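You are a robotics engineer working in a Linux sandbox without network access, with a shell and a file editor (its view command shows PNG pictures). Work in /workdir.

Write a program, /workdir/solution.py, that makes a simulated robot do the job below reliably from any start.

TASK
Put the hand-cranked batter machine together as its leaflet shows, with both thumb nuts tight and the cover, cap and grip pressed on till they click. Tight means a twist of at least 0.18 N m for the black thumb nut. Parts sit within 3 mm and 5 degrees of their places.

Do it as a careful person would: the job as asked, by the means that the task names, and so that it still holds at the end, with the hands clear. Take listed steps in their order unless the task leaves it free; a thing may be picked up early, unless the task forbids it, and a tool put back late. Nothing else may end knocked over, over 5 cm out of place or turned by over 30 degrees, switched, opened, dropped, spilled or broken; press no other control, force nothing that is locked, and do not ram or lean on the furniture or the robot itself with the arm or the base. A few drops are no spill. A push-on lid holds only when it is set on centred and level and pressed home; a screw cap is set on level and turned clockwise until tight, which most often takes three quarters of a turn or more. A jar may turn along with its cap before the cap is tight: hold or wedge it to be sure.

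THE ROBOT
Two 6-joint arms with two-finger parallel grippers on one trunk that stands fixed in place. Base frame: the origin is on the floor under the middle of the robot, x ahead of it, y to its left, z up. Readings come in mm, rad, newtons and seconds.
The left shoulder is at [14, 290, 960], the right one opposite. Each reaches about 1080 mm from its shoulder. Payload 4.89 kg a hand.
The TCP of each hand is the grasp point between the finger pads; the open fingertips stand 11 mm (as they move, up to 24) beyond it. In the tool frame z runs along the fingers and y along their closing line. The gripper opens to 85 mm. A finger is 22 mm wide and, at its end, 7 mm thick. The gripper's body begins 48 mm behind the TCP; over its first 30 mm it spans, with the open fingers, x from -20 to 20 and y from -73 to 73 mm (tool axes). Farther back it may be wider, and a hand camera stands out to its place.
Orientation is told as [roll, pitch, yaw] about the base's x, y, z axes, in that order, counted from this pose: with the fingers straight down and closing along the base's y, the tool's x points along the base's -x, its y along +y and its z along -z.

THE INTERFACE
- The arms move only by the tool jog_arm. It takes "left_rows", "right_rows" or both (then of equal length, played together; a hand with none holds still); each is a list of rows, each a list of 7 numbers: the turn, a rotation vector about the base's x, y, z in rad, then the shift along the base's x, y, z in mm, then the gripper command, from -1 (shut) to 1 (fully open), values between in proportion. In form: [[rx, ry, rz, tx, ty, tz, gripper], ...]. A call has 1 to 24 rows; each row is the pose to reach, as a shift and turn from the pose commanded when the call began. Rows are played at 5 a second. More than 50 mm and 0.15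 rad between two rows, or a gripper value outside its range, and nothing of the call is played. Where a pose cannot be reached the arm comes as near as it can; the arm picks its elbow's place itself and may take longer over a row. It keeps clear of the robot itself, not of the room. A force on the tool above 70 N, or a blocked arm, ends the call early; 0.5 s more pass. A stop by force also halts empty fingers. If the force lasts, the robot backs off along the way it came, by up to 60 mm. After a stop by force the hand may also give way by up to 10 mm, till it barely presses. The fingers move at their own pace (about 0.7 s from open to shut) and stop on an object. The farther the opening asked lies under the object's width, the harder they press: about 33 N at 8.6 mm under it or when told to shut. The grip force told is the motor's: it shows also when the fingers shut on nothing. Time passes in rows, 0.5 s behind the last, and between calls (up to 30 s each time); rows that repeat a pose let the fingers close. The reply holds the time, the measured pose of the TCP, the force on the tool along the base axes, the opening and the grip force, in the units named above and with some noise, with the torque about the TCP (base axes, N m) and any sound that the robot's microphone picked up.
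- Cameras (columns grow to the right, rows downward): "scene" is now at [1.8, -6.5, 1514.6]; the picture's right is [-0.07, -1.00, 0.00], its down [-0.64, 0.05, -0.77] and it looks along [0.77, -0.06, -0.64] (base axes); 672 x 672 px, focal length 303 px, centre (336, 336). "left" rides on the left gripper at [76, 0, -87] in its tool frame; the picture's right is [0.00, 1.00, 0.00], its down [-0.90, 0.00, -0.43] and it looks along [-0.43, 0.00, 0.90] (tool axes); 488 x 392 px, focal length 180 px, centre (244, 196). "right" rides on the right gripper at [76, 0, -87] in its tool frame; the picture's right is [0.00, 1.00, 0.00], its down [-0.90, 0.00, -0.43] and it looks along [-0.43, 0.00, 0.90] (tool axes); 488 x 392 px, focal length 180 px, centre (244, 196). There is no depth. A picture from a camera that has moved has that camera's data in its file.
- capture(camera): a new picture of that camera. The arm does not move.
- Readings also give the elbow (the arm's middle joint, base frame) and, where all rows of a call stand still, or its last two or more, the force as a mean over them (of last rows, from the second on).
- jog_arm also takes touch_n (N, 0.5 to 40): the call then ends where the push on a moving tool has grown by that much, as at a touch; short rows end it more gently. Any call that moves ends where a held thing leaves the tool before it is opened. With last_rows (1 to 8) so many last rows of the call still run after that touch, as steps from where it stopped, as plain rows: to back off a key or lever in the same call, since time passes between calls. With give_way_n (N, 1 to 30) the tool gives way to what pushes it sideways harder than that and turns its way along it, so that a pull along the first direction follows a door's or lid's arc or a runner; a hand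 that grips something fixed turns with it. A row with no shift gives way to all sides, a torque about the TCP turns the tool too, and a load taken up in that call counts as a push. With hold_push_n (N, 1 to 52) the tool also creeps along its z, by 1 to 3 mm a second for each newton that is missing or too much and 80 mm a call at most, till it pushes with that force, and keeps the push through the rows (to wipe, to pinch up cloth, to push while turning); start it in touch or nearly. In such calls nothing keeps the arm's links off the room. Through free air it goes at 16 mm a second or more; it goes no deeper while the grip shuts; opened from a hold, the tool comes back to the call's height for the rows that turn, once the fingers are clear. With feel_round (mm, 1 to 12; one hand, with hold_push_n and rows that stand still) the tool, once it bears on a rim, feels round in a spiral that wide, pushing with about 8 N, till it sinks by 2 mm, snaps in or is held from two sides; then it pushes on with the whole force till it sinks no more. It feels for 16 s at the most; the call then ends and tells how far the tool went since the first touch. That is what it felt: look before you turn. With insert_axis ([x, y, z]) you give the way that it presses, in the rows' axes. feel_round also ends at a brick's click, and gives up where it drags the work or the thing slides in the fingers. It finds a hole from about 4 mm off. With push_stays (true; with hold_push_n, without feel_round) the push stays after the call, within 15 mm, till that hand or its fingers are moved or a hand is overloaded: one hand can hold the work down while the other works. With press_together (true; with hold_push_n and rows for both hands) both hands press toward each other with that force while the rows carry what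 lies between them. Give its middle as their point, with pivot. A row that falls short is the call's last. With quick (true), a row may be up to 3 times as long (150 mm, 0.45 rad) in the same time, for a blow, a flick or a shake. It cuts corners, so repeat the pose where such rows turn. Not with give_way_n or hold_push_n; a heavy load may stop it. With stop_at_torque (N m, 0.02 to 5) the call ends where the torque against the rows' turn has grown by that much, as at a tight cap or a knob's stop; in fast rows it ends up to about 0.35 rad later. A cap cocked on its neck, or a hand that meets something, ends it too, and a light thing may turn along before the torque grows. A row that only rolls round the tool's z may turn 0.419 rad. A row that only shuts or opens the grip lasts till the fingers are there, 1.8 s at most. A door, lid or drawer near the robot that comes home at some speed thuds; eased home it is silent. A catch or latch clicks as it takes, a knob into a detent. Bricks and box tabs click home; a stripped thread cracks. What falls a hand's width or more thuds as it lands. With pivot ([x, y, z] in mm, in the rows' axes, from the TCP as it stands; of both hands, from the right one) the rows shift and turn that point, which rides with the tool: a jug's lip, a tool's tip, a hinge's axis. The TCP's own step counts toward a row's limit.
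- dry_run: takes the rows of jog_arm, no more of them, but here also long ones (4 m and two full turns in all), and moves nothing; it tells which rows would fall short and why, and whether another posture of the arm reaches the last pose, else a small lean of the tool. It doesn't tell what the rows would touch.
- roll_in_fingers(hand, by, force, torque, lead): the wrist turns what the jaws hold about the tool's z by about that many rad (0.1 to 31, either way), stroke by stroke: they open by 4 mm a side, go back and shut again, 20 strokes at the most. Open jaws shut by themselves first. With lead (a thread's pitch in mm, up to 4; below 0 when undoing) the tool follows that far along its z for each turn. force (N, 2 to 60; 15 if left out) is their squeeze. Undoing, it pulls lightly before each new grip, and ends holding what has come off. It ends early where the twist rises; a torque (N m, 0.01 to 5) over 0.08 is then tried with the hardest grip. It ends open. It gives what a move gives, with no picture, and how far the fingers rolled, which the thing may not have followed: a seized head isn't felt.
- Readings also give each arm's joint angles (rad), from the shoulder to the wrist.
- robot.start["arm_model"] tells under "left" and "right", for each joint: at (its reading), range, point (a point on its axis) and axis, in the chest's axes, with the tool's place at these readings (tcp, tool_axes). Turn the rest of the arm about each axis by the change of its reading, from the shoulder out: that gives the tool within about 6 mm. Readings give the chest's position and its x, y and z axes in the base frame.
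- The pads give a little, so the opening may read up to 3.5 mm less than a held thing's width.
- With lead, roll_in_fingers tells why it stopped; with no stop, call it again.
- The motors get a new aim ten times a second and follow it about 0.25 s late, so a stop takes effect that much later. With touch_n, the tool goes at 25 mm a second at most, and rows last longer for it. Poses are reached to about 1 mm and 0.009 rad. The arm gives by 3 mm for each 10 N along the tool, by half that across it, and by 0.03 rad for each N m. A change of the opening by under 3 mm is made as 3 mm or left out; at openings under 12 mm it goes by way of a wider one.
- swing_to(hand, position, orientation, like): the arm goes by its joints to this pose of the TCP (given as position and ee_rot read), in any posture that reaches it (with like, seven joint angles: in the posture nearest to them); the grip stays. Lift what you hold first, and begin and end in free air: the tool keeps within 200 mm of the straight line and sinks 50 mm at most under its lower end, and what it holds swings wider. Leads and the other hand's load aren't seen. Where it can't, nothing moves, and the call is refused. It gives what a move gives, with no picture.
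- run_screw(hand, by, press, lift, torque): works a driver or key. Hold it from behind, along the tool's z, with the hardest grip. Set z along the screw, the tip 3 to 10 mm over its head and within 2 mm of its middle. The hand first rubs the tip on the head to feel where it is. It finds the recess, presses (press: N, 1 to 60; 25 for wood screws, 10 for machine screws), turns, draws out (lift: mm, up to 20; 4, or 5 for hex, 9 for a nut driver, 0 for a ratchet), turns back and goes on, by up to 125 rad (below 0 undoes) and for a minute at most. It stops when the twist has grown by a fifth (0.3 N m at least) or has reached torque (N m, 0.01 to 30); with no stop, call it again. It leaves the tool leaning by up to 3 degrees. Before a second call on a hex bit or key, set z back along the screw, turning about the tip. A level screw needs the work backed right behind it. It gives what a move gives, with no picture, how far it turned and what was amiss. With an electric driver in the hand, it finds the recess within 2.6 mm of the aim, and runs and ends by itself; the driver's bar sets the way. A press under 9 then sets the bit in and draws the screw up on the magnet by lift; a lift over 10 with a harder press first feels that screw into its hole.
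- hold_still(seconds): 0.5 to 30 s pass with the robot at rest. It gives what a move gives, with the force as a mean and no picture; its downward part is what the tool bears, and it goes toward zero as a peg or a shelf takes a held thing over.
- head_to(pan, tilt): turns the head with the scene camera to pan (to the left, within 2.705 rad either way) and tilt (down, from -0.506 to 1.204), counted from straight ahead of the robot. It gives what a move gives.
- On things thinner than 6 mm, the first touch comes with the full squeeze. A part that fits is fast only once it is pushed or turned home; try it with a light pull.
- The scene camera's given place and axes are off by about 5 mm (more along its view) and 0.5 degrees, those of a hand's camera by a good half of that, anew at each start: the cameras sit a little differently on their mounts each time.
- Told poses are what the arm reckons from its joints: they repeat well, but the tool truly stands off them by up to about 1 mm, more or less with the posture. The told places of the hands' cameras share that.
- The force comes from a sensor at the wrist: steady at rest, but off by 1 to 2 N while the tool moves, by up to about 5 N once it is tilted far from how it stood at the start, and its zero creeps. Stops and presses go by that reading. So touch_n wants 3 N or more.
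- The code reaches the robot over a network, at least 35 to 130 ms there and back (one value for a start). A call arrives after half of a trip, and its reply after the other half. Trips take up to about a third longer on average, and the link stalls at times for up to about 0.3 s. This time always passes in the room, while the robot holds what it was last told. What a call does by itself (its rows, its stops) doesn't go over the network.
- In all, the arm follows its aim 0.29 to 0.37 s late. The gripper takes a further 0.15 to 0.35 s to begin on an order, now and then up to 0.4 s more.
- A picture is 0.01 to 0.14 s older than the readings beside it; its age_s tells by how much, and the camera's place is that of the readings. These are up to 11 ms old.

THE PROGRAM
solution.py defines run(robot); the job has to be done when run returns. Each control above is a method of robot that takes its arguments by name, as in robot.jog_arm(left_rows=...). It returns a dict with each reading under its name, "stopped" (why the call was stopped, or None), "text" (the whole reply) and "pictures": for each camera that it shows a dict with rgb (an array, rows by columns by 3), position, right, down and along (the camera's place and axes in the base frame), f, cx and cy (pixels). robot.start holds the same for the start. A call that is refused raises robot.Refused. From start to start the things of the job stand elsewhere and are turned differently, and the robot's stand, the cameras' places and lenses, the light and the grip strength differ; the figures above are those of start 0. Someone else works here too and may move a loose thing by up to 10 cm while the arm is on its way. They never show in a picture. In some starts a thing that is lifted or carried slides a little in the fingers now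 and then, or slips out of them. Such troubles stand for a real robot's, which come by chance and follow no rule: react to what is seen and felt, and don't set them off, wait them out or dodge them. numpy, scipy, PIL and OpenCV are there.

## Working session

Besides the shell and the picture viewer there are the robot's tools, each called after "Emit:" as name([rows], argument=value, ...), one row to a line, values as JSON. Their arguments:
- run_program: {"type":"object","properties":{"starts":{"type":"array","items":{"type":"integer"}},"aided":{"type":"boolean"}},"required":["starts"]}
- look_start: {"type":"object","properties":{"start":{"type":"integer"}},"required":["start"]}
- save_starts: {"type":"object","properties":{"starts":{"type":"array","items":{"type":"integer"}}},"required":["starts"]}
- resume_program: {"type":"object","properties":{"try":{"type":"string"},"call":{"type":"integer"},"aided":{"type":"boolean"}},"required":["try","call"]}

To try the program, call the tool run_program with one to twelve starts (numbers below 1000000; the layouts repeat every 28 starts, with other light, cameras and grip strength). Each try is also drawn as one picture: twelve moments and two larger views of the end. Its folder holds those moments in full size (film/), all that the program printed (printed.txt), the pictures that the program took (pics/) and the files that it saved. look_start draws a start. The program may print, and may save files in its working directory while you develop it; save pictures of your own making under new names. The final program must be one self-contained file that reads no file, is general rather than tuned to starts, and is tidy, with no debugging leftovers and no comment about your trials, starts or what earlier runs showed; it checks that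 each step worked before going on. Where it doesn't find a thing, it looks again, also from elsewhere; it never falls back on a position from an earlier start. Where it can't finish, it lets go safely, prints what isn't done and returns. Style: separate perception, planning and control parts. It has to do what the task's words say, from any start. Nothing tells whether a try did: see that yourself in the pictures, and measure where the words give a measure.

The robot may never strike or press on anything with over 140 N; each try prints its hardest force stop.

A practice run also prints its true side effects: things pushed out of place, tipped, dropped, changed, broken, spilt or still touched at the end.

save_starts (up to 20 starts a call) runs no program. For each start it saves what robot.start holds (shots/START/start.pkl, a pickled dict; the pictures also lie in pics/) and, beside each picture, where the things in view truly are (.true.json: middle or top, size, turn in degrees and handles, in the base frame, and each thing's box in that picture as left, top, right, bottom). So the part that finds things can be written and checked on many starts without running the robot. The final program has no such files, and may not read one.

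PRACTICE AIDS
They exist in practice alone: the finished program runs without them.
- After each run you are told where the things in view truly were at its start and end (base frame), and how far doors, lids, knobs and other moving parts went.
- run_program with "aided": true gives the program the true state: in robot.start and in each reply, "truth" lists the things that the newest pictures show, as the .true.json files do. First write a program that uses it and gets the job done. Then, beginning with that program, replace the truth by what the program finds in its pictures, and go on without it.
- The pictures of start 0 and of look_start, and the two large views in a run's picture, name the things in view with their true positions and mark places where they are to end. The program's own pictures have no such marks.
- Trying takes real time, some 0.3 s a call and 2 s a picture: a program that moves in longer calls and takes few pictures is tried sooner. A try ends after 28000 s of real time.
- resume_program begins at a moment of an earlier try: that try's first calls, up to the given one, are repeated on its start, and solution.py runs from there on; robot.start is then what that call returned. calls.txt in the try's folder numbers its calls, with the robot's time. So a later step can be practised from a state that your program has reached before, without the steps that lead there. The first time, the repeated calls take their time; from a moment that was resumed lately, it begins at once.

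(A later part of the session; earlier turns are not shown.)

```bash
cd /workdir && cat src/f_job.py
```

```text
# ======================================================================================
# The job
# ======================================================================================

ATTEMPTS = 8
HOVER = 45.0
PITCH, FIRST_TURN, FREE_RUN, TIGHT = 1.25, 1.1, 34.0, 0.3
PRESSED = {"cover": 36.0, "cap": 0.0, "grip": 0.0}      # with the fingers this far apart


class Assembly:
    """Takes the leaflet's steps in turn, and checks each one."""

    def __init__(self, robot):
        self.arms = {side: Arm(robot, side) for side in SIDES}
        self.bench = Bench()
        self.done = {"stand": self.bench.machine[0]}
        self.unsure = False         # of where the loose things are
        self.dragged = False        # the meshed gears may have been turned

    def travel(self, arm, end, opening=None):
        """Goes over the things to a pose, with the other arm out of the way."""
        for other in self.arms.values():
            if other is not arm:
                self.park(other)
        self.cross(arm, end, opening)

    def park(self, arm):
        if distance(arm.aim, rest_pose(arm.side)) > 10:
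            self.cross(arm, rest_pose(arm.side))

    def cross(self, arm, end, opening=None):
        route = Terrain(self.bench.others(arm.part)).route(arm.hand(opening), arm.aim, end)
        if route is None:
            raise Mishap("there is no way there")
        if opening not in (None, arm.opening):
            arm.move(route[0], settle=0)
            arm.open_to(opening)
        if not arm.move(*route, end, step=30.0 if arm.part else 40.0) or distance(arm.pose, end) > 10:
            raise Mishap("the hand didn't get there")

    def survey(self, needed):
        """Looks over the table, from other places too, until the needed parts are found; gives those that aren't."""
        for round_number in range(3):
            views = []
            for side, tool in survey_poses(round_number):
                self.travel(self.arms[side], tool, WIDE_OPEN)
                views.append(self.arms[side].look(calibrate=True))
            needed = [part for part in self.bench.survey(views) if part in needed]
            if not needed:
                break
        return needed

    def goal(self, step):
        return self.done[step.base].pose @ step.offset

    def goals(self, step):
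        return like_poses(step.kind, self.goal(step))

    def plan(self, planner, part, goals):
        return planner(self.bench.others(part), {side: arm.aim for side, arm in self.arms.items()}, part, goals)

    def hover_over(self, part, goals):
        """Brings a hand over the part until a close look bears the grasp out; gives the arm and the grasp."""
        for look, leeway in enumerate((3.5, 3.5, 5, 8)):
            grasp = self.plan(plan_grasp, part, goals)
            if grasp is None:
                raise Mishap("no hand can get at it")
            arm, part.pose, tool = self.arms[grasp.hand.side], grasp.frame, grasp.frame @ grasp.hold
            self.travel(arm, raised(tool, HOVER), grasp.hand.width)
            view = arm.look()
            if part.base and not self.bench.sight(view, part.base):
                raise Mishap(f"the {part.base.kind} isn't where it was")
            reach = 20.0 if "fallen" in part.shape() else 8.0
            if not self.bench.sight(view, part, reach, trial_turns(part.shape())):
                part.base = None
                raise Mishap("it isn't where it was")
            if part.shape() in ("nut", "cap") and shows_bore(view, part):
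                part.pose, self.unsure = part.pose @ RESTING[f"upturned {part.kind}"], False
                raise Mishap("it stands on its head")
            if look < 2 and part.shape() in ("small gear", "large gear"):      # it is read again once gripped
                part.pose = align_square(view, part)
            change = max(distance(tool, part.pose @ grasp.hold), 35 * angle_between(tool, part.pose @ grasp.hold))
            if change < leeway:
                return arm, grasp
        raise Mishap("the looks don't agree on how it lies")

    def take(self, part, goals):
        """Picks the part up; gives the arm that holds it."""
        part.handled = True
        arm, grasp = self.hover_over(part, goals)
        tool = part.pose @ grasp.hold
        arm.move(raised(tool, HOVER - 10), settle=0)
        if arm.touch(tool, force=8.0, step=5.0) and distance(arm.pose, tool) > 2:
            arm.rise(HOVER)
            raise Mishap("the fingers met something on their way down")
        if not arm.grab(part, grasp.hold, grasp.width):
            arm.open_to(grasp.hand.width)
            arm.rise(HOVER)
            raise Mishap("the fingers didn't close on it as they should")
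        view = arm.look()
        expected = part.at(at_height(view.tool @ inverse(grasp.hold), part.pose[2, 3]))
        arm.hold = inverse(locate_gripped(view, expected, self.bench.others(part))) @ view.tool
        arm.draw_up(BLADE + 15 if part.shape() == "beater" else 15)
        return arm

    def setting(self, arm, goals):
        """The goal in which the held part is to end."""
        terrain = Terrain(self.bench.others(arm.part))
        cost, frame = plan_setting(terrain, arm.hand(), arm.part.kind, arm.hold, goals, leeway=2.5)
        if cost == np.inf:
            raise Mishap("the hand can't set it in as it is held")
        return frame

    def hold_seen(self, arm, view):
        """How the held part sits in the fingers in this view, in which it is then masked."""
        held = arm.part.at(view.tool @ inverse(arm.hold))
        held.pose = locate_carried(view, held, self.bench.others(arm.part), arm.width)
        view.mask_part(held)
        return inverse(held.pose) @ view.tool

    def line_up(self, arm, step):
        """Looks at the held part and its seat together, and brings it over the seat; gives its goal."""
        base = self.done[step.base]
        goal = self.setting(arm, self.goals(step))
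        turn = inverse(self.goal(step)) @ goal
        self.travel(arm, plan_look(Terrain(self.bench.others(arm.part)), arm.hand(), step.kind, arm.hold, goal))
        view = arm.look()
        arm.hold = self.hold_seen(arm, view)
        if not self.bench.sight_machine(view, arm.part):
            raise Mishap("the machine isn't where it was")
        if base.kind == "beater":
            self.bench.sight(view, base, reach=3.0)
        if base.kind == "crank":
            self.bench.sight_crank(view, base)
        goal = self.goal(step) @ turn
        note("goal", fmt(goal), "tool", fmt(goal @ arm.hold @ FINGERS_DOWN))
        above = raised(goal, SEATS[step.kind].entry + 15) @ arm.hold
        arm.move(at_height(above, max(arm.aim[2, 3], above[2, 3])), step=20.0, settle=0)
        arm.move(above, step=20.0)
        return goal

    def lower(self, arm, resting, doubtful):
        """Lowers the held part, feeling for its seat if it stops short or that is in doubt; tells whether it is in.

        A look shows whether it has been pushed up between the fingers instead.
        """
        def gap():
            note("gap", (arm.load_pose() - resting)[:3, 3].round(1))
            return (arm.load_pose() - resting)[2, 3]

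        seat = SEATS[arm.part.kind]
        if not arm.touch(raised(resting, -6) @ arm.hold):
            return False
        if 0.6 < gap() < seat.slack + 0.7:
            arm.push(7.0)
        if doubtful or gap() > seat.slack:
            arm.push(8.0, feel_round=seat.feel)
            self.dragged = "right small gear" in self.done
        if not seat.rest:
            holds = arm.hold, self.hold_seen(arm, arm.look())
            arm.hold = max(holds, key=lambda hold: (arm.pose @ inverse(hold))[2, 3])
        return -5 < gap() < seat.slack + 0.7

    def set_in(self, arm, step):
        """Brings the held part into its seat; gives the pose in which it is to end."""
        threaded = step.kind == "nut"
        for again in (False, True, True):
            goal = self.line_up(arm, step)
            above, resting = arm.aim, raised(goal, SEATS[step.kind].rest)
            seated = self.lower(arm, resting, threaded and again)
            if threaded:
                seated = self.start_thread(arm) if seated else arm.tug()
            if seated:
                return goal
            arm.draw_up(above[2, 3] - arm.pose[2, 3])
        raise Mishap("it doesn't go in")

    def start_thread(self, arm):
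        """Turns the held nut under a light push; tells whether its thread has taken."""
        turn = [swung(arm.aim, arm.load_pose(), -angle) for angle in np.linspace(0, FIRST_TURN, 10)]
        arm.push(5.0, *itertools.takewhile(lambda tool: Posture(arm.side, tool).reachable, turn))
        return arm.tug()

    def screw_down(self, arm):
        """Runs the held nut down its stud in long strokes and tightens it."""
        x, y, z = raised(arm.part.pose, SEATS["nut"].rest)[:3, 3]
        turned_by, width = FIRST_TURN, arm.width
        arm.let_go()
        start = tool_pose(x, y, z + 3 + fingertip(width), yaw_of(arm.aim @ FINGERS_DOWN))
        arm.move(start)
        running = True
        while running and turned_by < FREE_RUN - 0.5:
            arm.roll(min(arm.roll_range) + 0.15)
            arm.open_to(width - 4.5)
            if abs(arm.width - width) > 2.5:
                arm.open_to(width + 14)
                raise Mishap("it has left its stud")
            angle = min(max(arm.roll_range) - 0.15, FREE_RUN - turned_by)
            running = arm.roll(angle, PITCH * angle / (2 * np.pi), stop_at_torque=0.1)
            turned_by += angle
            arm.open_to(width + 12)
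        if not any(arm.twist(25.0, PITCH, TIGHT) for _ in range(2)):
            raise Mishap("it doesn't get tight")
        note("run down", round(distance(start, arm.pose), 1))
        if distance(start, arm.pose) < SEATS["nut"].rest - 3:
            arm.twist(-31.0, PITCH, 2 * TIGHT)
            arm.open_to(width + 14)
            raise Mishap("it binds before it is down")

    def press_home(self, arm, part):
        """Presses on the part with the fingertips, harder and harder, until it clicks; tells whether it did."""
        opening = PRESSED[part.kind]
        x, y, z = carry(part.pose, (0, 0, CORNERS[part.kind][:, 2].max()))
        tool = tool_pose(x, y, z + fingertip(opening), yaw_of(arm.aim @ FINGERS_DOWN))
        arm.move(at_height(tool, max(arm.aim[2, 3], tool[2, 3] + 10)))
        arm.open_to(opening)
        arm.move(raised(tool, 10), step=15.0)
        arm.touch(raised(tool, -3), force=4.0)
        note("press from", round((arm.pose - tool)[2, 3], 1))
        for force in (15, 25, 35, 45, 52):
            if not arm.clicked:
                arm.push(force)
        arm.rise(30)
        arm.open_to(opening + 50)
        return arm.clicked

    def ease_up(self, arm, part):
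        """Gives a clipped part a light tug and lowers it again, for a catch that has sprung takes only from above."""
        pinch = PINCHES[part.kind][0]
        x, y, z = carry(part.pose, pinch.tips)
        tool = tool_pose(x, y, z + fingertip(pinch.width), yaw_of(self.done["bridge"].pose))
        self.travel(arm, raised(tool, HOVER), min(WIDE_OPEN, pinch.width + 24))
        if not arm.touch(tool, force=8.0, step=5.0):
            arm.open_to(pinch.width - 10)
            arm.tug()
            arm.touch(tool)
            arm.let_go()
        arm.rise(35)

    def press_again(self, arm):
        """Presses the clipped parts on anew in turn, until whatever was heard to spring off has clicked again."""
        for part in 2 * self.bench.machine:
            if arm.pops and part.kind in PRESSED:
                arm.clicked = False
                self.ease_up(arm, part)
                if arm.clicked or self.press_home(arm, part):
                    print(f"{part.kind}: it sprang off and was pressed on again")
                    arm.pops -= 1

    def lead_crank(self, arm):
        """Leads the crank by the held grip to where the leaflet shows it.

        If the gears may have been turned, it gets there in ever smaller swings, which centre them in their play.
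        """
        bridge = self.done["bridge"].pose
        x, y, _ = (inverse(bridge) @ arm.load_pose())[:3, 3]
        start = np.arctan2(y, x)
        widest = 10 if self.dragged or abs(start) > 5.5 * DEG else 0
        ends = [start] + [(-1) ** size * size * DEG for size in range(widest, -1, -1)]
        arm.play([swung(arm.aim, bridge, angle - start) for first, last in itertools.pairwise(ends)
                  for angle in np.linspace(first, last, 3 + int(abs(last - first) / (4 * DEG)))])

    def check_seated(self, arm, part):
        """The pose in which a look finds the part that was set in."""
        frame, quality = locate(arm.look(), part, self.bench.machine, reach=3.0)
        note("seated", part.kind, fmt(frame), "q %.2f off %.1f %.1f" % (quality, distance(frame, part.pose), angle_between(frame, part.pose) / DEG))
        if quality < FOUND or distance(frame, part.pose) > 7 or angle_between(frame, part.pose) > 6 * DEG:
            raise Mishap("it isn't in its place")
        return frame

    def make_ready(self, step, part):
        """Sets a part down anew for as long as it can't go straight to its seat."""
        for _ in range(6):
            detour = self.plan(plan_detour, part, self.goals(step))
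            if not detour:
                return
            arm = self.take(part, detour)
            part.pose, part.base = self.setting(arm, detour), None
            self.set_down(arm)
            part.pose = part.resting_pose()
        raise Mishap("no hand can bring it to its seat")

    def put_on(self, step, part):
        self.unsure = True
        self.make_ready(step, part)
        arm = self.take(part, self.goals(step))
        arm.clicked = False
        goal = self.set_in(arm, step)
        if step.kind == "grip":
            self.lead_crank(arm)
        part.pose, part.base, self.unsure = pose(*(arm.load_pose() - goal)[:2, 3]) @ goal, None, False
        if step.kind == "nut":
            self.screw_down(arm)
        else:
            arm.let_go()
        arm.rise(35)
        if step.kind in PRESSED and not (arm.clicked or self.press_home(arm, part)):
            raise Mishap("it doesn't click")
        part.pose = goal @ pose(yaw=yaw_of(inverse(goal) @ self.check_seated(arm, part)))
        part.base = self.done[step.base]
        self.bench.machine.append(part)
        self.done[step.name] = part

    def set_down(self, arm):
        """Sets the held part down in the pose that is noted for it, feeling for its slot if it has one."""
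        tool = arm.part.pose @ arm.hold
        self.travel(arm, raised(tool, SEATS[arm.part.kind].entry + 10))
        arm.touch(raised(tool, -5), step=3.0)
        if arm.part.base and distance(arm.pose, tool) > 5:
            arm.push(8.0, feel_round=4.0)
        arm.let_go()
        arm.rise(HOVER)

    def free_hands(self):
        """Puts a held part back where it was, or on a free place if the hand can't get there."""
        for arm in self.arms.values():
            if part := arm.part:
                terrain = Terrain(self.bench.others(part))
                if not terrain.route(arm.hand(), arm.aim, raised(part.pose @ arm.hold, SEATS[part.kind].entry + 10)):
                    part.pose, part.base = plan_putting_down(terrain, arm.hand(), part, arm.hold), None
                self.set_down(arm)

    def seek(self, step, part):
        """Finds the things anew and sees whether the part has fallen over; if it is gone, it may be at its seat."""
        if part in self.survey([self.bench.landmark(), part]):
            part.pose, part.base = raised(self.goal(step), SEATS[step.kind].rest), None
        elif f"fallen {part.kind}" in FALLEN_FACES:
            side, tool = plan_close_look(self.bench.others(), part)
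            self.travel(self.arms[side], tool, WIDE_OPEN)
            self.bench.recognise(self.arms[side].look(), part)

    def do(self, step):
        """Takes a step, starting it afresh after a mishap."""
        part = min(self.bench.loose(step.kind), key=lambda part: distance(part.pose, self.goal(step)))
        for _ in range(ATTEMPTS):
            note("step", step.kind, step.name, self)
            try:
                self.free_hands()
                if self.unsure:
                    self.seek(step, part)
                return self.put_on(step, part)
            except Mishap as mishap:
                print(f"{step.name}: {mishap}")
        raise Mishap(f"the {step.name} failed {ATTEMPTS} times")

    def build(self):
        missing = self.survey(list(self.bench.parts))
        if missing:
            raise Mishap("nowhere to be seen: " + ", ".join(part.kind for part in missing))
        for step in STEPS:
            self.do(step)
            for arm in self.arms.values():
                self.press_again(arm)

    def left_to_do(self):
        sprung = ["pressing home a part that sprang off" for arm in self.arms.values() if arm.pops]
        return [step.name for step in STEPS if step.name not in self.done] + sprung

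    def withdraw(self):
        self.free_hands()
        for arm in self.arms.values():
            self.park(arm)


def run(robot):
    assembly = Assembly(robot)
    for stage in (assembly.build, assembly.withdraw):
        try:
            stage()
        except (Mishap, robot.Refused) as reason:
            print(f"Stopped: {reason}")
    left = assembly.left_to_do()
    print("Not done: " + ", ".join(left) if left else "The batter machine is together.")
```

```bash
cd /workdir && cat src/c_finding.py
```

```text
# ======================================================================================
# Perception: finding the things on the table and keeping track of them
# ======================================================================================

# What each thing is spotted by: the height and colour of its widest face, and that face's period.
FACES = {"stand": (BASE_TOP, "green", 180), "bowl": (91, "cream", 0), "bridge": (PLATE, "green", 180),
         "holder": (HOLDER_TOP, "wood", 180), "large gear": (12, "red", 20), "small gear": (12, "gold", 40),
         "nut": (9, "black", 0), "grip": (22, "brown", 0), "cap": (7, "red", 0), "cover": (27, "clear", 180),
         "crank": (CRANK_TOP, "steel", 360)}
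FALLEN_FACES = {"fallen grip": (12, "brown", 360), "fallen nut": (14, "black", 180), "fallen cap": (10, "red", 180),
                "fallen small gear": (15, "gold", 180), "fallen large gear": (27, "red", 360),
                "half fallen grip": (15, "brown", 360), "upturned grip": (14, "brown", 0),
                **dict.fromkeys(CRANK_EDGES, (11, "steel", 360))}
DISCS = {"small gear": 13.0, "large gear": 27.0, "fallen large gear": 24.0}     # spotted as discs of this radius
FOUND, SEEN = 0.15, 0.3

# For shapes whose yaw is spotted only roughly: the span of the turns to try in degrees, and how many.
TURNS_TO_TRY = {"small gear": (40, 6), "large gear": (20, 6), "fallen beater": (30, 10), "fallen grip": (360, 40),
                "fallen nut": (180, 20), "fallen cap": (180, 20), "fallen large gear": (360, 40),
                "half fallen grip": (360, 40), **dict.fromkeys(CRANK_EDGES, (360, 2))}

# Red (1) and green (-1) spots of the leaflet's print: across the sheet, and up it.
LEAFLET_SPOTS = np.array([
    [-66, 18, 1], [-164, 22, 1], [150, 48, 1], [50, 76, 1], [-10, 88, 1], [50, 134, 1], [152, 146, 1], [-64, 48, 1],
    [-194, 24, -1], [70, 26, -1], [186, 34, -1], [116, 36, -1], [20, 38, -1], [116, 62, -1], [186, 62, -1],
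    [-136, 110, -1], [-36, 110, -1], [166, 110, -1], [46, 112, -1], [-174, 118, -1]])


def ground_grid(cell, height):
    x, y = np.meshgrid(*(np.arange(low, high, cell) for low, high in WORK_AREA.T))
    return np.stack([x, y, np.full_like(x, height)], -1)


def along_outline(outline, step):
    """Points at even steps round a closed outline."""
    closed = np.r_[outline, outline[:1]]
    lengths = np.r_[0, np.cumsum(np.linalg.norm(np.diff(closed, axis=0), axis=1))]
    stations = np.linspace(0, lengths[-1], max(4, int(lengths[-1] / step)), endpoint=False)
    return np.stack([np.interp(stations, lengths, column) for column in closed.T], -1)


def complex_slope(image):
    return (ndimage.gaussian_filter(image, (0.8, 0.8, 0), order=(0, 1, 0))
            + 1j * ndimage.gaussian_filter(image, (0.8, 0.8, 0), order=(1, 0, 0)))


def face_pattern(outlines, half):
    """Kernels for a face, given in cells: its area against its surround, and its edges' directions."""
    area = np.zeros((2 * half + 1, 2 * half + 1), np.float32)
    cv2.fillPoly(area, [np.round(outlines[0] + half).astype(np.int32)], 1)
    surround = cv2.dilate(area, np.ones((7, 7))) - cv2.dilate(area, np.ones((3, 3)))
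    edges = np.zeros(area.shape, np.complex64)
    for outline in outlines:
        points = along_outline(outline, 0.5)
        tangents = unit(np.roll(points, -1, 0) - np.roll(points, 1, 0)) @ [1, 1j]
        cols, rows = np.round(points + half).astype(int).T
        np.add.at(edges, (rows, cols), -tangents ** 2)
    edges /= np.abs(edges).sum()
    return area / area.sum() - surround / surround.sum(), edges.real, edges.imag


def spot(view, kind, foot, count=3):
    """The likeliest upright poses of a part anywhere in the view, each with a score up to 1."""
    height, colour, period = (FACES | FALLEN_FACES)[kind]
    outlines = min(SHAPES[kind], key=lambda piece: abs(piece[0] - height) - 0.1 * piece[2])[3]
    if kind in DISCS:
        outlines, period = [arc(DISCS[kind])], 0
    middle = (outlines[0].max(0) + outlines[0].min(0)) / 2
    radius = np.linalg.norm(outlines[0] - middle, axis=1).max()
    cell = 3.0 if radius > 50 else 2.0
    grid = ground_grid(cell, foot + height)
    pixels = view.project(grid)
    shown = view.shows(pixels)
    slope = complex_slope(sample(view.channels, pixels))
    edges = (slope ** 2).sum(2) / ((np.abs(slope) ** 2).sum(2) + 0.025 ** 2) * shown
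    likeness = view.likeness(colour, pixels) * shown
    layers = (0 * likeness, 2 * edges.real * likeness, 2 * edges.imag * likeness) if colour == "steel" \
        else (likeness, edges.real, edges.imag)
    yaws = -np.arange(0, max(period * DEG, 1e-6), 3 * cell / radius)
    scores = np.array([sum(cv2.filter2D(layer.astype(np.float32), -1, kernel, borderType=cv2.BORDER_CONSTANT)
                           for layer, kernel in zip(layers, face_pattern(
                               [(line - middle) @ pose(yaw=yaw)[:2, :2].T / cell for line in outlines],
                               int(radius / cell) + 5))) for yaw in yaws]) / 2
    best = scores.max(0)
    rows, cols = np.nonzero((best == ndimage.maximum_filter(best, 2 * int(radius / cell) + 1)) & (best > 0.25))
    places = sorted(zip(best[rows, cols], rows, cols), reverse=True)[:count]
    return [(pose(*grid[row, col, :2], foot, yaws[scores[:, row, col].argmax()]) @ pose(*-middle), float(score))
            for score, row, col in places]


def wire_probes():
    """Places on a beater's wires and shaft, and on both sides of them: three sets, in the beater's frame."""
    half = np.array([[10, -89.7], [17.7, -78.5], [16.3, -41.5], [2, -33]])
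    loop = along_outline(np.r_[half, half[::-1] * [-1, 1]], 5)
    across = 4.5 * unit(np.roll(loop, 1, 0) - np.roll(loop, -1, 0))[:, ::-1] * [1, -1]
    heights = np.r_[-83:-38:6, -27:-12:4, 7:22:4]
    points = np.r_[loop, np.c_[0 * heights, heights]]
    across = np.r_[across, np.c_[np.interp(heights, (-38, 7), (4.5, 7.5)), 0 * heights]]
    return np.insert([points, points + across, points - across], 0, 0, axis=2)


WIRE_PROBES, BLADE_MIDDLE = wire_probes(), pose(z=-60)


def wire_scores(views, frames):
    """For each pose of a beater, how well the views show its wires brighter than what is beside them (up to 1)."""
    points = WIRE_PROBES.reshape(-1, 3) @ frames[:, :3, :3].transpose(0, 2, 1) + frames[:, None, :3, 3]
    total, count = 0.0, 20.0
    for view in views:
        pixels = view.project(points)
        wire, *sides = np.split(sample(view.rgb[..., 2], pixels), 3, axis=1)
        shown = view.shows(pixels[:, :wire.shape[1]])
        total = total + (np.tanh((wire - np.maximum(*sides)) / 0.1).clip(-0.2) * shown).sum(1)
        count = count + shown.sum(1)
    return total / count


def scatter(random, count, spread):
    """Random changes to a beater's pose, about the middle of its blade."""
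    draws = random.normal(size=(count, 6)) * spread
    changes = np.tile(np.eye(4), (count, 1, 1))
    changes[:, :3, :3], changes[:, :3, 3] = Rotation.from_rotvec(draws[:, 3:]).as_matrix(), draws[:, :3]
    return BLADE_MIDDLE @ changes @ inverse(BLADE_MIDDLE)


def settled(frame):
    """A fallen beater's pose with its blade level from side to side, and on the table if it is close to that."""
    frame = pose(*frame[:3, 3], np.arctan2(frame[1, 2], frame[0, 2])) @ motion(turn=(0, tilt_of(frame), 0))
    gap = carry(frame, CORNERS["beater"])[:, 2].min() - TABLE
    return raised(frame, -gap) if gap < 6 else frame


def fit_wires(views, frames):
    """Improves the best of these poses of a fallen beater by ever smaller changes; gives a pose and its score."""
    random = np.random.default_rng(0)
    for size in np.geomspace(1, 0.12, 8):
        best = frames[np.argsort(wire_scores(views, frames))[-30:]]
        changes = scatter(random, 900, size * np.array([3, 1.5, 1.5, 0.04, 0.08, 0.12]))
        frames = np.r_[best, np.repeat(best, 30, axis=0) @ changes]
    scores = wire_scores(views, frames)
    return settled(frames[scores.argmax()]), float(scores.max())


def spot_blade(view, height):
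    """The score and the pose of the likeliest beater that lies level at this height."""
    grid = ground_grid(2.0, height)
    pixels = view.project(grid)
    blue = sample(view.rgb[..., 2], pixels)
    ridges = np.tanh((blue - cv2.GaussianBlur(blue, None, 2)) / 0.06) * view.shows(pixels)
    spots = []
    for yaw in np.arange(0, 360, 6) * DEG:
        frame = pose(yaw=yaw) @ motion(turn=(0, np.pi / 2, 0)) @ inverse(BLADE_MIDDLE)
        kernel = np.zeros((87, 87), np.float32)
        cols, rows = np.round(carry(frame, WIRE_PROBES)[..., :2] / 2 + 43).astype(int).T
        np.add.at(kernel, (rows, cols), (2, -1, -1))
        _, score, _, (col, row) = cv2.minMaxLoc(cv2.filter2D(ridges, -1, kernel))
        spots.append((score, motion(grid[row, col]) @ frame))
    return max(spots, key=lambda each: each[0])


def find_fallen_beater(views):
    """The pose of a beater that lies on the table, propped up on something or on top of the holder; or None."""
    spots = [(*spot_blade(view, TABLE + height), view) for view in views for height in (5, 28, HOLDER_TOP + 10)]
    fits = [(None, 0.45)]
    for _, frame, view in sorted(spots, key=lambda each: -each[0])[:4]:
        frames = frame @ scatter(np.random.default_rng(0), 4000, (0, 1, 1.5, 0.06, 0.2, 0.2))
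        frames[:, :3, 3] += np.outer(np.linspace(-20, 20, 4000), unit((view.camera - frame @ BLADE_MIDDLE)[:3, 3]))
        fits.append(fit_wires(views, frames))
    note("beater fits", *("| %s %.2f" % (fmt(f), s) for f, s in fits[1:]))
    return max(fits, key=lambda fit: fit[1])[0]


def upright(kind, height=0.0):
    """The spread of a fit that keeps a part upright."""
    return 5, 5, height, 0, 0, 0 if kind in (*ROUND, "beater") else 0.1


def locate(view, part, others, reach=5.0, yaws=(0.0,), spread=None):
    """A part's pose near where it is thought to be, and how sure the picture makes that (0 to 1)."""
    if part.shape() != part.kind:
        resting = RESTING[part.shape()]
        frame, quality = locate(view, Part(part.shape(), part.pose @ inverse(resting)), others, reach, yaws)
        return frame @ resting, quality
    frame, _ = search(view, part, others, reach, yaws)
    frame, support = refine([view], part.at(frame), others, spread or upright(part.kind))
    edges = Edges(view, part.at(frame), others, most=200)
    return frame, support * min(1.0, 2 * edges.colouring(frame))


def trial_turns(shape):
    """The turns to try on a shape whose yaw is known only roughly."""
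    span, count = TURNS_TO_TRY.get(shape, (0, 1))
    return (np.arange(count) - count // 2) * span / count * DEG


def align_square(view, gear):
    """Of the poses that leave a gear's teeth as they are, the one that also fits its square."""
    x, y = np.meshgrid(*[np.arange(-10, 10.1, 0.5)] * 2)
    height = HUB_TOP + 5 if gear.kind == "large gear" else FACES[gear.kind][0]
    patch = sample(view.channels, view.project(carry(gear.pose, np.stack([x, y, 0 * x + height], -1))))
    slope = complex_slope(patch)[np.hypot(x, y) < 7.5]
    angle = np.angle((slope ** 4 / (np.abs(slope) ** 3 + 1e-12)).sum()) / 4
    turns = np.arange(-4, 5) * FACES[gear.kind][2] * DEG
    note("square", round(angle / DEG, 1))
    frame = gear.pose @ pose(yaw=turns[np.argmin(np.abs(wrap(turns - angle, np.pi / 2)))])
    return frame @ pose(yaw=np.pi) if gear.kind == "large gear" and yaw_of(frame) > 0 else frame


def shows_bore(view, part):
    """Whether a standing nut or cap has a dark hole where its closed top should be."""
    rings = np.insert([arc(2.5), arc(6.5)], 2, CORNERS[part.kind][:, 2].max(), axis=2)
    middle, around = sample(view.rgb[..., 0], view.project(carry(part.pose, rings)))
    note("bore %.2f" % (middle.min() / np.median(around)))
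    return middle.min() < 0.55 * np.median(around)


def locate_gripped(view, part, others):
    """A part's pose once the fingers have shut on it, which squares flat sides up with the pads."""
    yaws = [yaw for yaw in trial_turns(part.shape()) if abs(yaw) < 0.5]
    if part.kind == "large gear":
        yaws = (0, np.pi / 2 if part.pose[0, 0] < 0 else -np.pi / 2)
    frame, quality = locate(view, part, others, 4.0, yaws)
    note("gripped", part.kind, fmt(frame), "q %.2f" % quality, "nominal", fmt(part.pose))
    if quality < FOUND:
        return part.pose
    return align_square(view, part.at(frame)) if part.shape() == "small gear" else frame


def likeliest_slip(edges, frame, pivot, spread, count):
    """The best of so many random slips about the pivot: the part's pose after it, and its score."""
    draws = np.random.default_rng(0).normal(size=(count, 6))
    points, scores = carry(inverse(pivot), edges.points), []
    for slips in np.split(draws * spread, count // 500):
        moved = np.einsum("nij,pj->pni", Rotation.from_rotvec(slips[:, 3:]).as_matrix(), points) + slips[:, :3]
        scores.append(np.tanh(edges.strength(edges.view.project(carry(frame @ pivot, moved))) / 0.06).sum(0))
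    scores = np.concatenate(scores) - 1.5 * (draws ** 2).sum(1)
    slip = draws[scores.argmax()] * spread
    return frame @ pivot @ motion(slip[:3], slip[3:]) @ inverse(pivot), scores.max()


def locate_carried(view, part, others, width):
    """A held part's pose: the one that it had, unless the picture shows that it has slid, turned or tipped."""
    pivot = inverse(part.pose) @ pose(*carry(view.tool, (0, 0, fingertip(width) - 6)), yaw_of(view.tool))
    droop, swivel = (0.08 if part.kind == kind else 0.004 for kind in ("bowl", "cover"))
    firm, slid, tipped = np.array([(0.4, 0.3, 0.4, 0.004, 0.004, 0.004), (0.6, 0.3, 5, 0.004, 0.004, swivel),
                                   (1.5, 0.4, 5, droop, 0.1, swivel)])
    edges = Edges(view, part, others, most=400)
    if len(edges.points) < 15:
        return part.pose
    result, (_, best) = part.pose, likeliest_slip(edges, part.pose, pivot, firm, 1000)
    for spread, count, lead in ((slid, 3000, 8), (tipped, 15000, 10 if part.kind == "beater" else 22)):
        frame, score = likeliest_slip(edges, part.pose, pivot, spread, count)
        note("carried" if lead == 8 else "  or", part.kind, fmt(part.pose), "->", fmt(frame), "n %d from %.0f to %.0f" % (len(edges.points), best, score))
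        if score > best + lead:
            result, best = refine([view], part.at(frame), others, spread / 2, pivot, (5, 3, 2, 1.5))[0], score
    return result


class Find(NamedTuple):
    """A shape in a pose, with its score in the best view and the support that all views give it."""
    shape: Part
    score: float
    support: float


def find_shape(views, shape, foot):
    """The likeliest find of a shape at this height anywhere in the views, or None."""
    spots = [(score * unit(view.camera[:3, 3] - frame[:3, 3])[2], view, frame)
             for view in views for frame, score in spot(view, shape, foot)]
    best, found, reach = FOUND, None, 5.0
    if shape in CRANK_EDGES:    # a bare, slim bar: its own shadow and the rims of other things look much like it
        reach = 22.0
        spots = [(score, view, frame) for score, view, frame in spots
                 if view.shows(view.project(carry(frame, CORNERS[shape]))).mean() > 0.9]
    for score, view, frame in sorted(spots, key=lambda each: -each[0]):
        if score > best:
            frame, quality = locate(view, Part(shape, frame), [], reach, trial_turns(shape))
            if score * quality > best:
                best, found = score * quality, Part(shape, frame)
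    return found and Find(found, best, refine(views, found, [], upright(shape))[1])


def find_part(views, part):
    """A loose part's pose, or None; one that a hand has gone for may have fallen over, or onto something."""
    if part.kind == "beater":
        return find_fallen_beater(views)
    feet = (REST_TOP, 0.0) if part.kind == "bridge" else (0.0, BASE_TOP)
    ways = [(part.kind, feet[0], 1.15)]
    if part.handled or part.kind == "grip":
        ways += [(part.kind, feet[1], 1.0)]
        ways += [(shape, 0.0, 0.56 if shape in CRANK_EDGES else 1.0)
                 for shape in FALLEN_FACES if shape.endswith(part.kind)]
    finds = [(find.score * find.support * favour, find) for shape, foot, favour in ways
             if (find := find_shape(views, shape, TABLE + foot))]
    note("found", part.kind, *("| %s %s %.2f %.2f" % (f.shape.kind[:6], fmt(f.shape.pose), f.score, f.support) for _, f in finds))
    if not finds:
        return None
    _, (shape, _, support) = max(finds, key=lambda each: each[0])
    if part.handled and shape.kind == part.kind:
        propped, better = refine(views, shape, [], (5, 5, 5, 0.15, 0.15, 0.05), reaches=(5, 4, 3, 2, 1.5))
        note("found propped", fmt(propped), round(better, 2))
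        if better > support + 0.2:
            return propped
    return shape.pose @ RESTING[shape.kind] if shape.kind == part.kind or support > 0.5 else None


def find_leaflet(views):
    """The pose of the middle of the leaflet's lower edge, or None."""
    across, up, sign = LEAFLET_SPOTS.T
    spots = np.c_[across, up * np.sin(LEAFLET_LEAN), up * np.cos(LEAFLET_LEAN)]
    places = ground_grid(6.0, TABLE).reshape(-1, 3)
    best = (0.3, None)
    for yaw in np.arange(-130, -49, 2) * DEG:
        points = places[:, None] + carry(pose(yaw=yaw), spots)
        total, count = 0.0, 0.0
        for view in views:
            pixels = view.project(points)
            shown = view.shows(pixels)
            total = total + np.clip(sample(view.channels[..., 1], pixels) * sign / 0.08, -1, 1) * shown
            count = count + shown
        agreement = total / np.maximum(count, 1)
        scores = np.minimum(agreement[:, sign > 0].mean(1), agreement[:, sign < 0].mean(1))
        if scores.max() > best[0]:
            best = (scores.max(), pose(*places[scores.argmax()], yaw))
    note("leaflet", best[0])
    return best[1]


class Bench:
    """What is known of the things on the table."""

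    def __init__(self):
        self.leaflet = Part("leaflet", None)
        self.parts = [self.leaflet] + [Part(kind, None) for kind in (*FACES, "nut", "small gear")]
        self.machine = self.of_kind("stand")

    def of_kind(self, kind):
        return [part for part in self.parts if part.kind == kind]

    def loose(self, kind):
        return [part for part in self.of_kind(kind) if part not in self.machine]

    def others(self, *left_out):
        return [part for part in self.parts if part.pose is not None and part not in left_out]

    def landmark(self):
        """The part that tells best where the machine stands."""
        return [part for part in self.machine if part.kind in ("stand", "bridge")][-1]

    def move(self, part, frame):
        """Notes a part's new pose, and those of its riders."""
        for rider in self.parts:
            if rider.base is part:
                self.move(rider, frame @ inverse(part.pose) @ rider.pose)
        part.pose = frame

    def move_machine(self, landmark_pose):
        stand = self.machine[0]
        self.move(stand, landmark_pose @ inverse(self.landmark().pose) @ stand.pose)

    def sight(self, view, part, reach=8.0, yaws=(0.0,)):
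        """Corrects a part's pose from a close view; tells whether it is there."""
        frame, quality = locate(view, part, self.others(part), reach, yaws)
        note("sight", part.kind, fmt(frame), "q %.2f moved %.1f" % (quality, distance(frame, part.pose)))
        if quality > SEEN and part is self.landmark():
            self.move_machine(frame)
        elif quality > SEEN:
            self.move(part, frame)
        return quality > SEEN

    def recognise(self, view, part):
        """Tells anew, from a close view, how a part stands or lies."""
        for other in self.others(part):
            view.mask_part(other)
        frame = find_part([view], part)
        note("recognise", part.shape(), fmt(part.pose), "->", frame is not None and (part.at(frame).shape(), fmt(frame)))
        if frame is not None and distance(frame, part.pose) < 80:
            part.pose = frame

    def sight_machine(self, view, load):
        """Tells whether the machine is still there; a held bridge hides too much of it to correct its pose by."""
        mark = self.landmark()
        if load.kind == "bridge":
            return locate(view, mark, self.others(mark))[1] > SEEN
        return self.sight(view, mark)

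    def sight_crank(self, view, crank):
        """Notes how far the crank has turned on its axle, from which it droops a little."""
        level = pose(*self.landmark().pose[:2, 3], crank.pose[2, 3], yaw_of(crank.pose))
        crank.pose, _ = locate(view, crank.at(level @ motion(turn=(0, CRANK_DROOP, 0))), self.others(crank), 0.0,
                               np.arange(-30, 31, 1.5) * DEG, (0, 0, 0, 0, 0, 0.1))
        note("crank", fmt(crank.pose), "q %.2f" % _)

    def survey(self, views):
        """Finds the things anew, the large ones first; gives those that the views don't show."""
        if self.leaflet.pose is None:
            self.leaflet.pose = find_leaflet(views)
        if self.leaflet.pose is None:
            return list(self.parts)
        loose = [part for part in self.loose("beater") if part.handled]
        loose += [part for kind in FACES for part in sorted(self.loose(kind), key=lambda part: part.handled)]
        missing, hiding = [], [self.leaflet]
        for part in [self.landmark(), *loose]:
            for view, thing in itertools.product(views, hiding):
                view.mask_part(thing)
            laden = part in self.machine and len(self.machine) > 1
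            frame = self.find_machine(views) if laden else find_part(views, part)
            if frame is None and part.base in (None, *self.machine, *missing):
                missing.append(part)
            hiding = self.enter(part, frame) if frame is not None else []
        return missing

    def find_machine(self, views):
        """The pose of the landmark, which the parts on it partly hide; or None."""
        mark, best = self.landmark(), (SEEN, None)
        views = sorted(views, key=lambda view: distance(view.camera, mark.pose))[:2]
        spots = [frame for view in views for frame, _ in spot(view, mark.kind, mark.pose[2, 3])]
        for start in [mark.pose] + [frame for frame in spots if distance(frame, mark.pose) < 150]:
            start = min((start, start @ pose(yaw=np.pi)), key=lambda frame: angle_between(frame, mark.pose))
            rest = [part.at(start @ inverse(mark.pose) @ part.pose) for part in self.machine if part is not mark]
            frame, _ = search(views[0], mark.at(start), rest, 20.0, np.arange(-10, 11, 2) * DEG)
            frame, support = refine(views, mark.at(frame), rest, upright(mark.kind))
            best = max(best, (support, frame), key=lambda find: find[0])
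        note("machine", round(best[0], 2), best[1] is not None and fmt(best[1]))
        return best[1]

    def enter(self, part, frame):
        """Notes a part that was found; gives it together with what belongs to it."""
        if part.pose is None:
            part.pose = frame
            if part.kind == "holder":
                self.parts += [Part("beater", frame @ pose(x, 0, HOLDER_TOP), part) for x in (-SLOT_X, SLOT_X)]
            if part.kind == "bridge":
                self.parts.append(Part("rest", at_height(frame, TABLE)))
        if part in self.machine:
            self.move_machine(frame)
            return self.machine[1:] if part.kind == "bridge" else self.machine
        self.move(part, frame)
        part.base = None
        return [each for each in self.parts if part in (each, each.base)]
```

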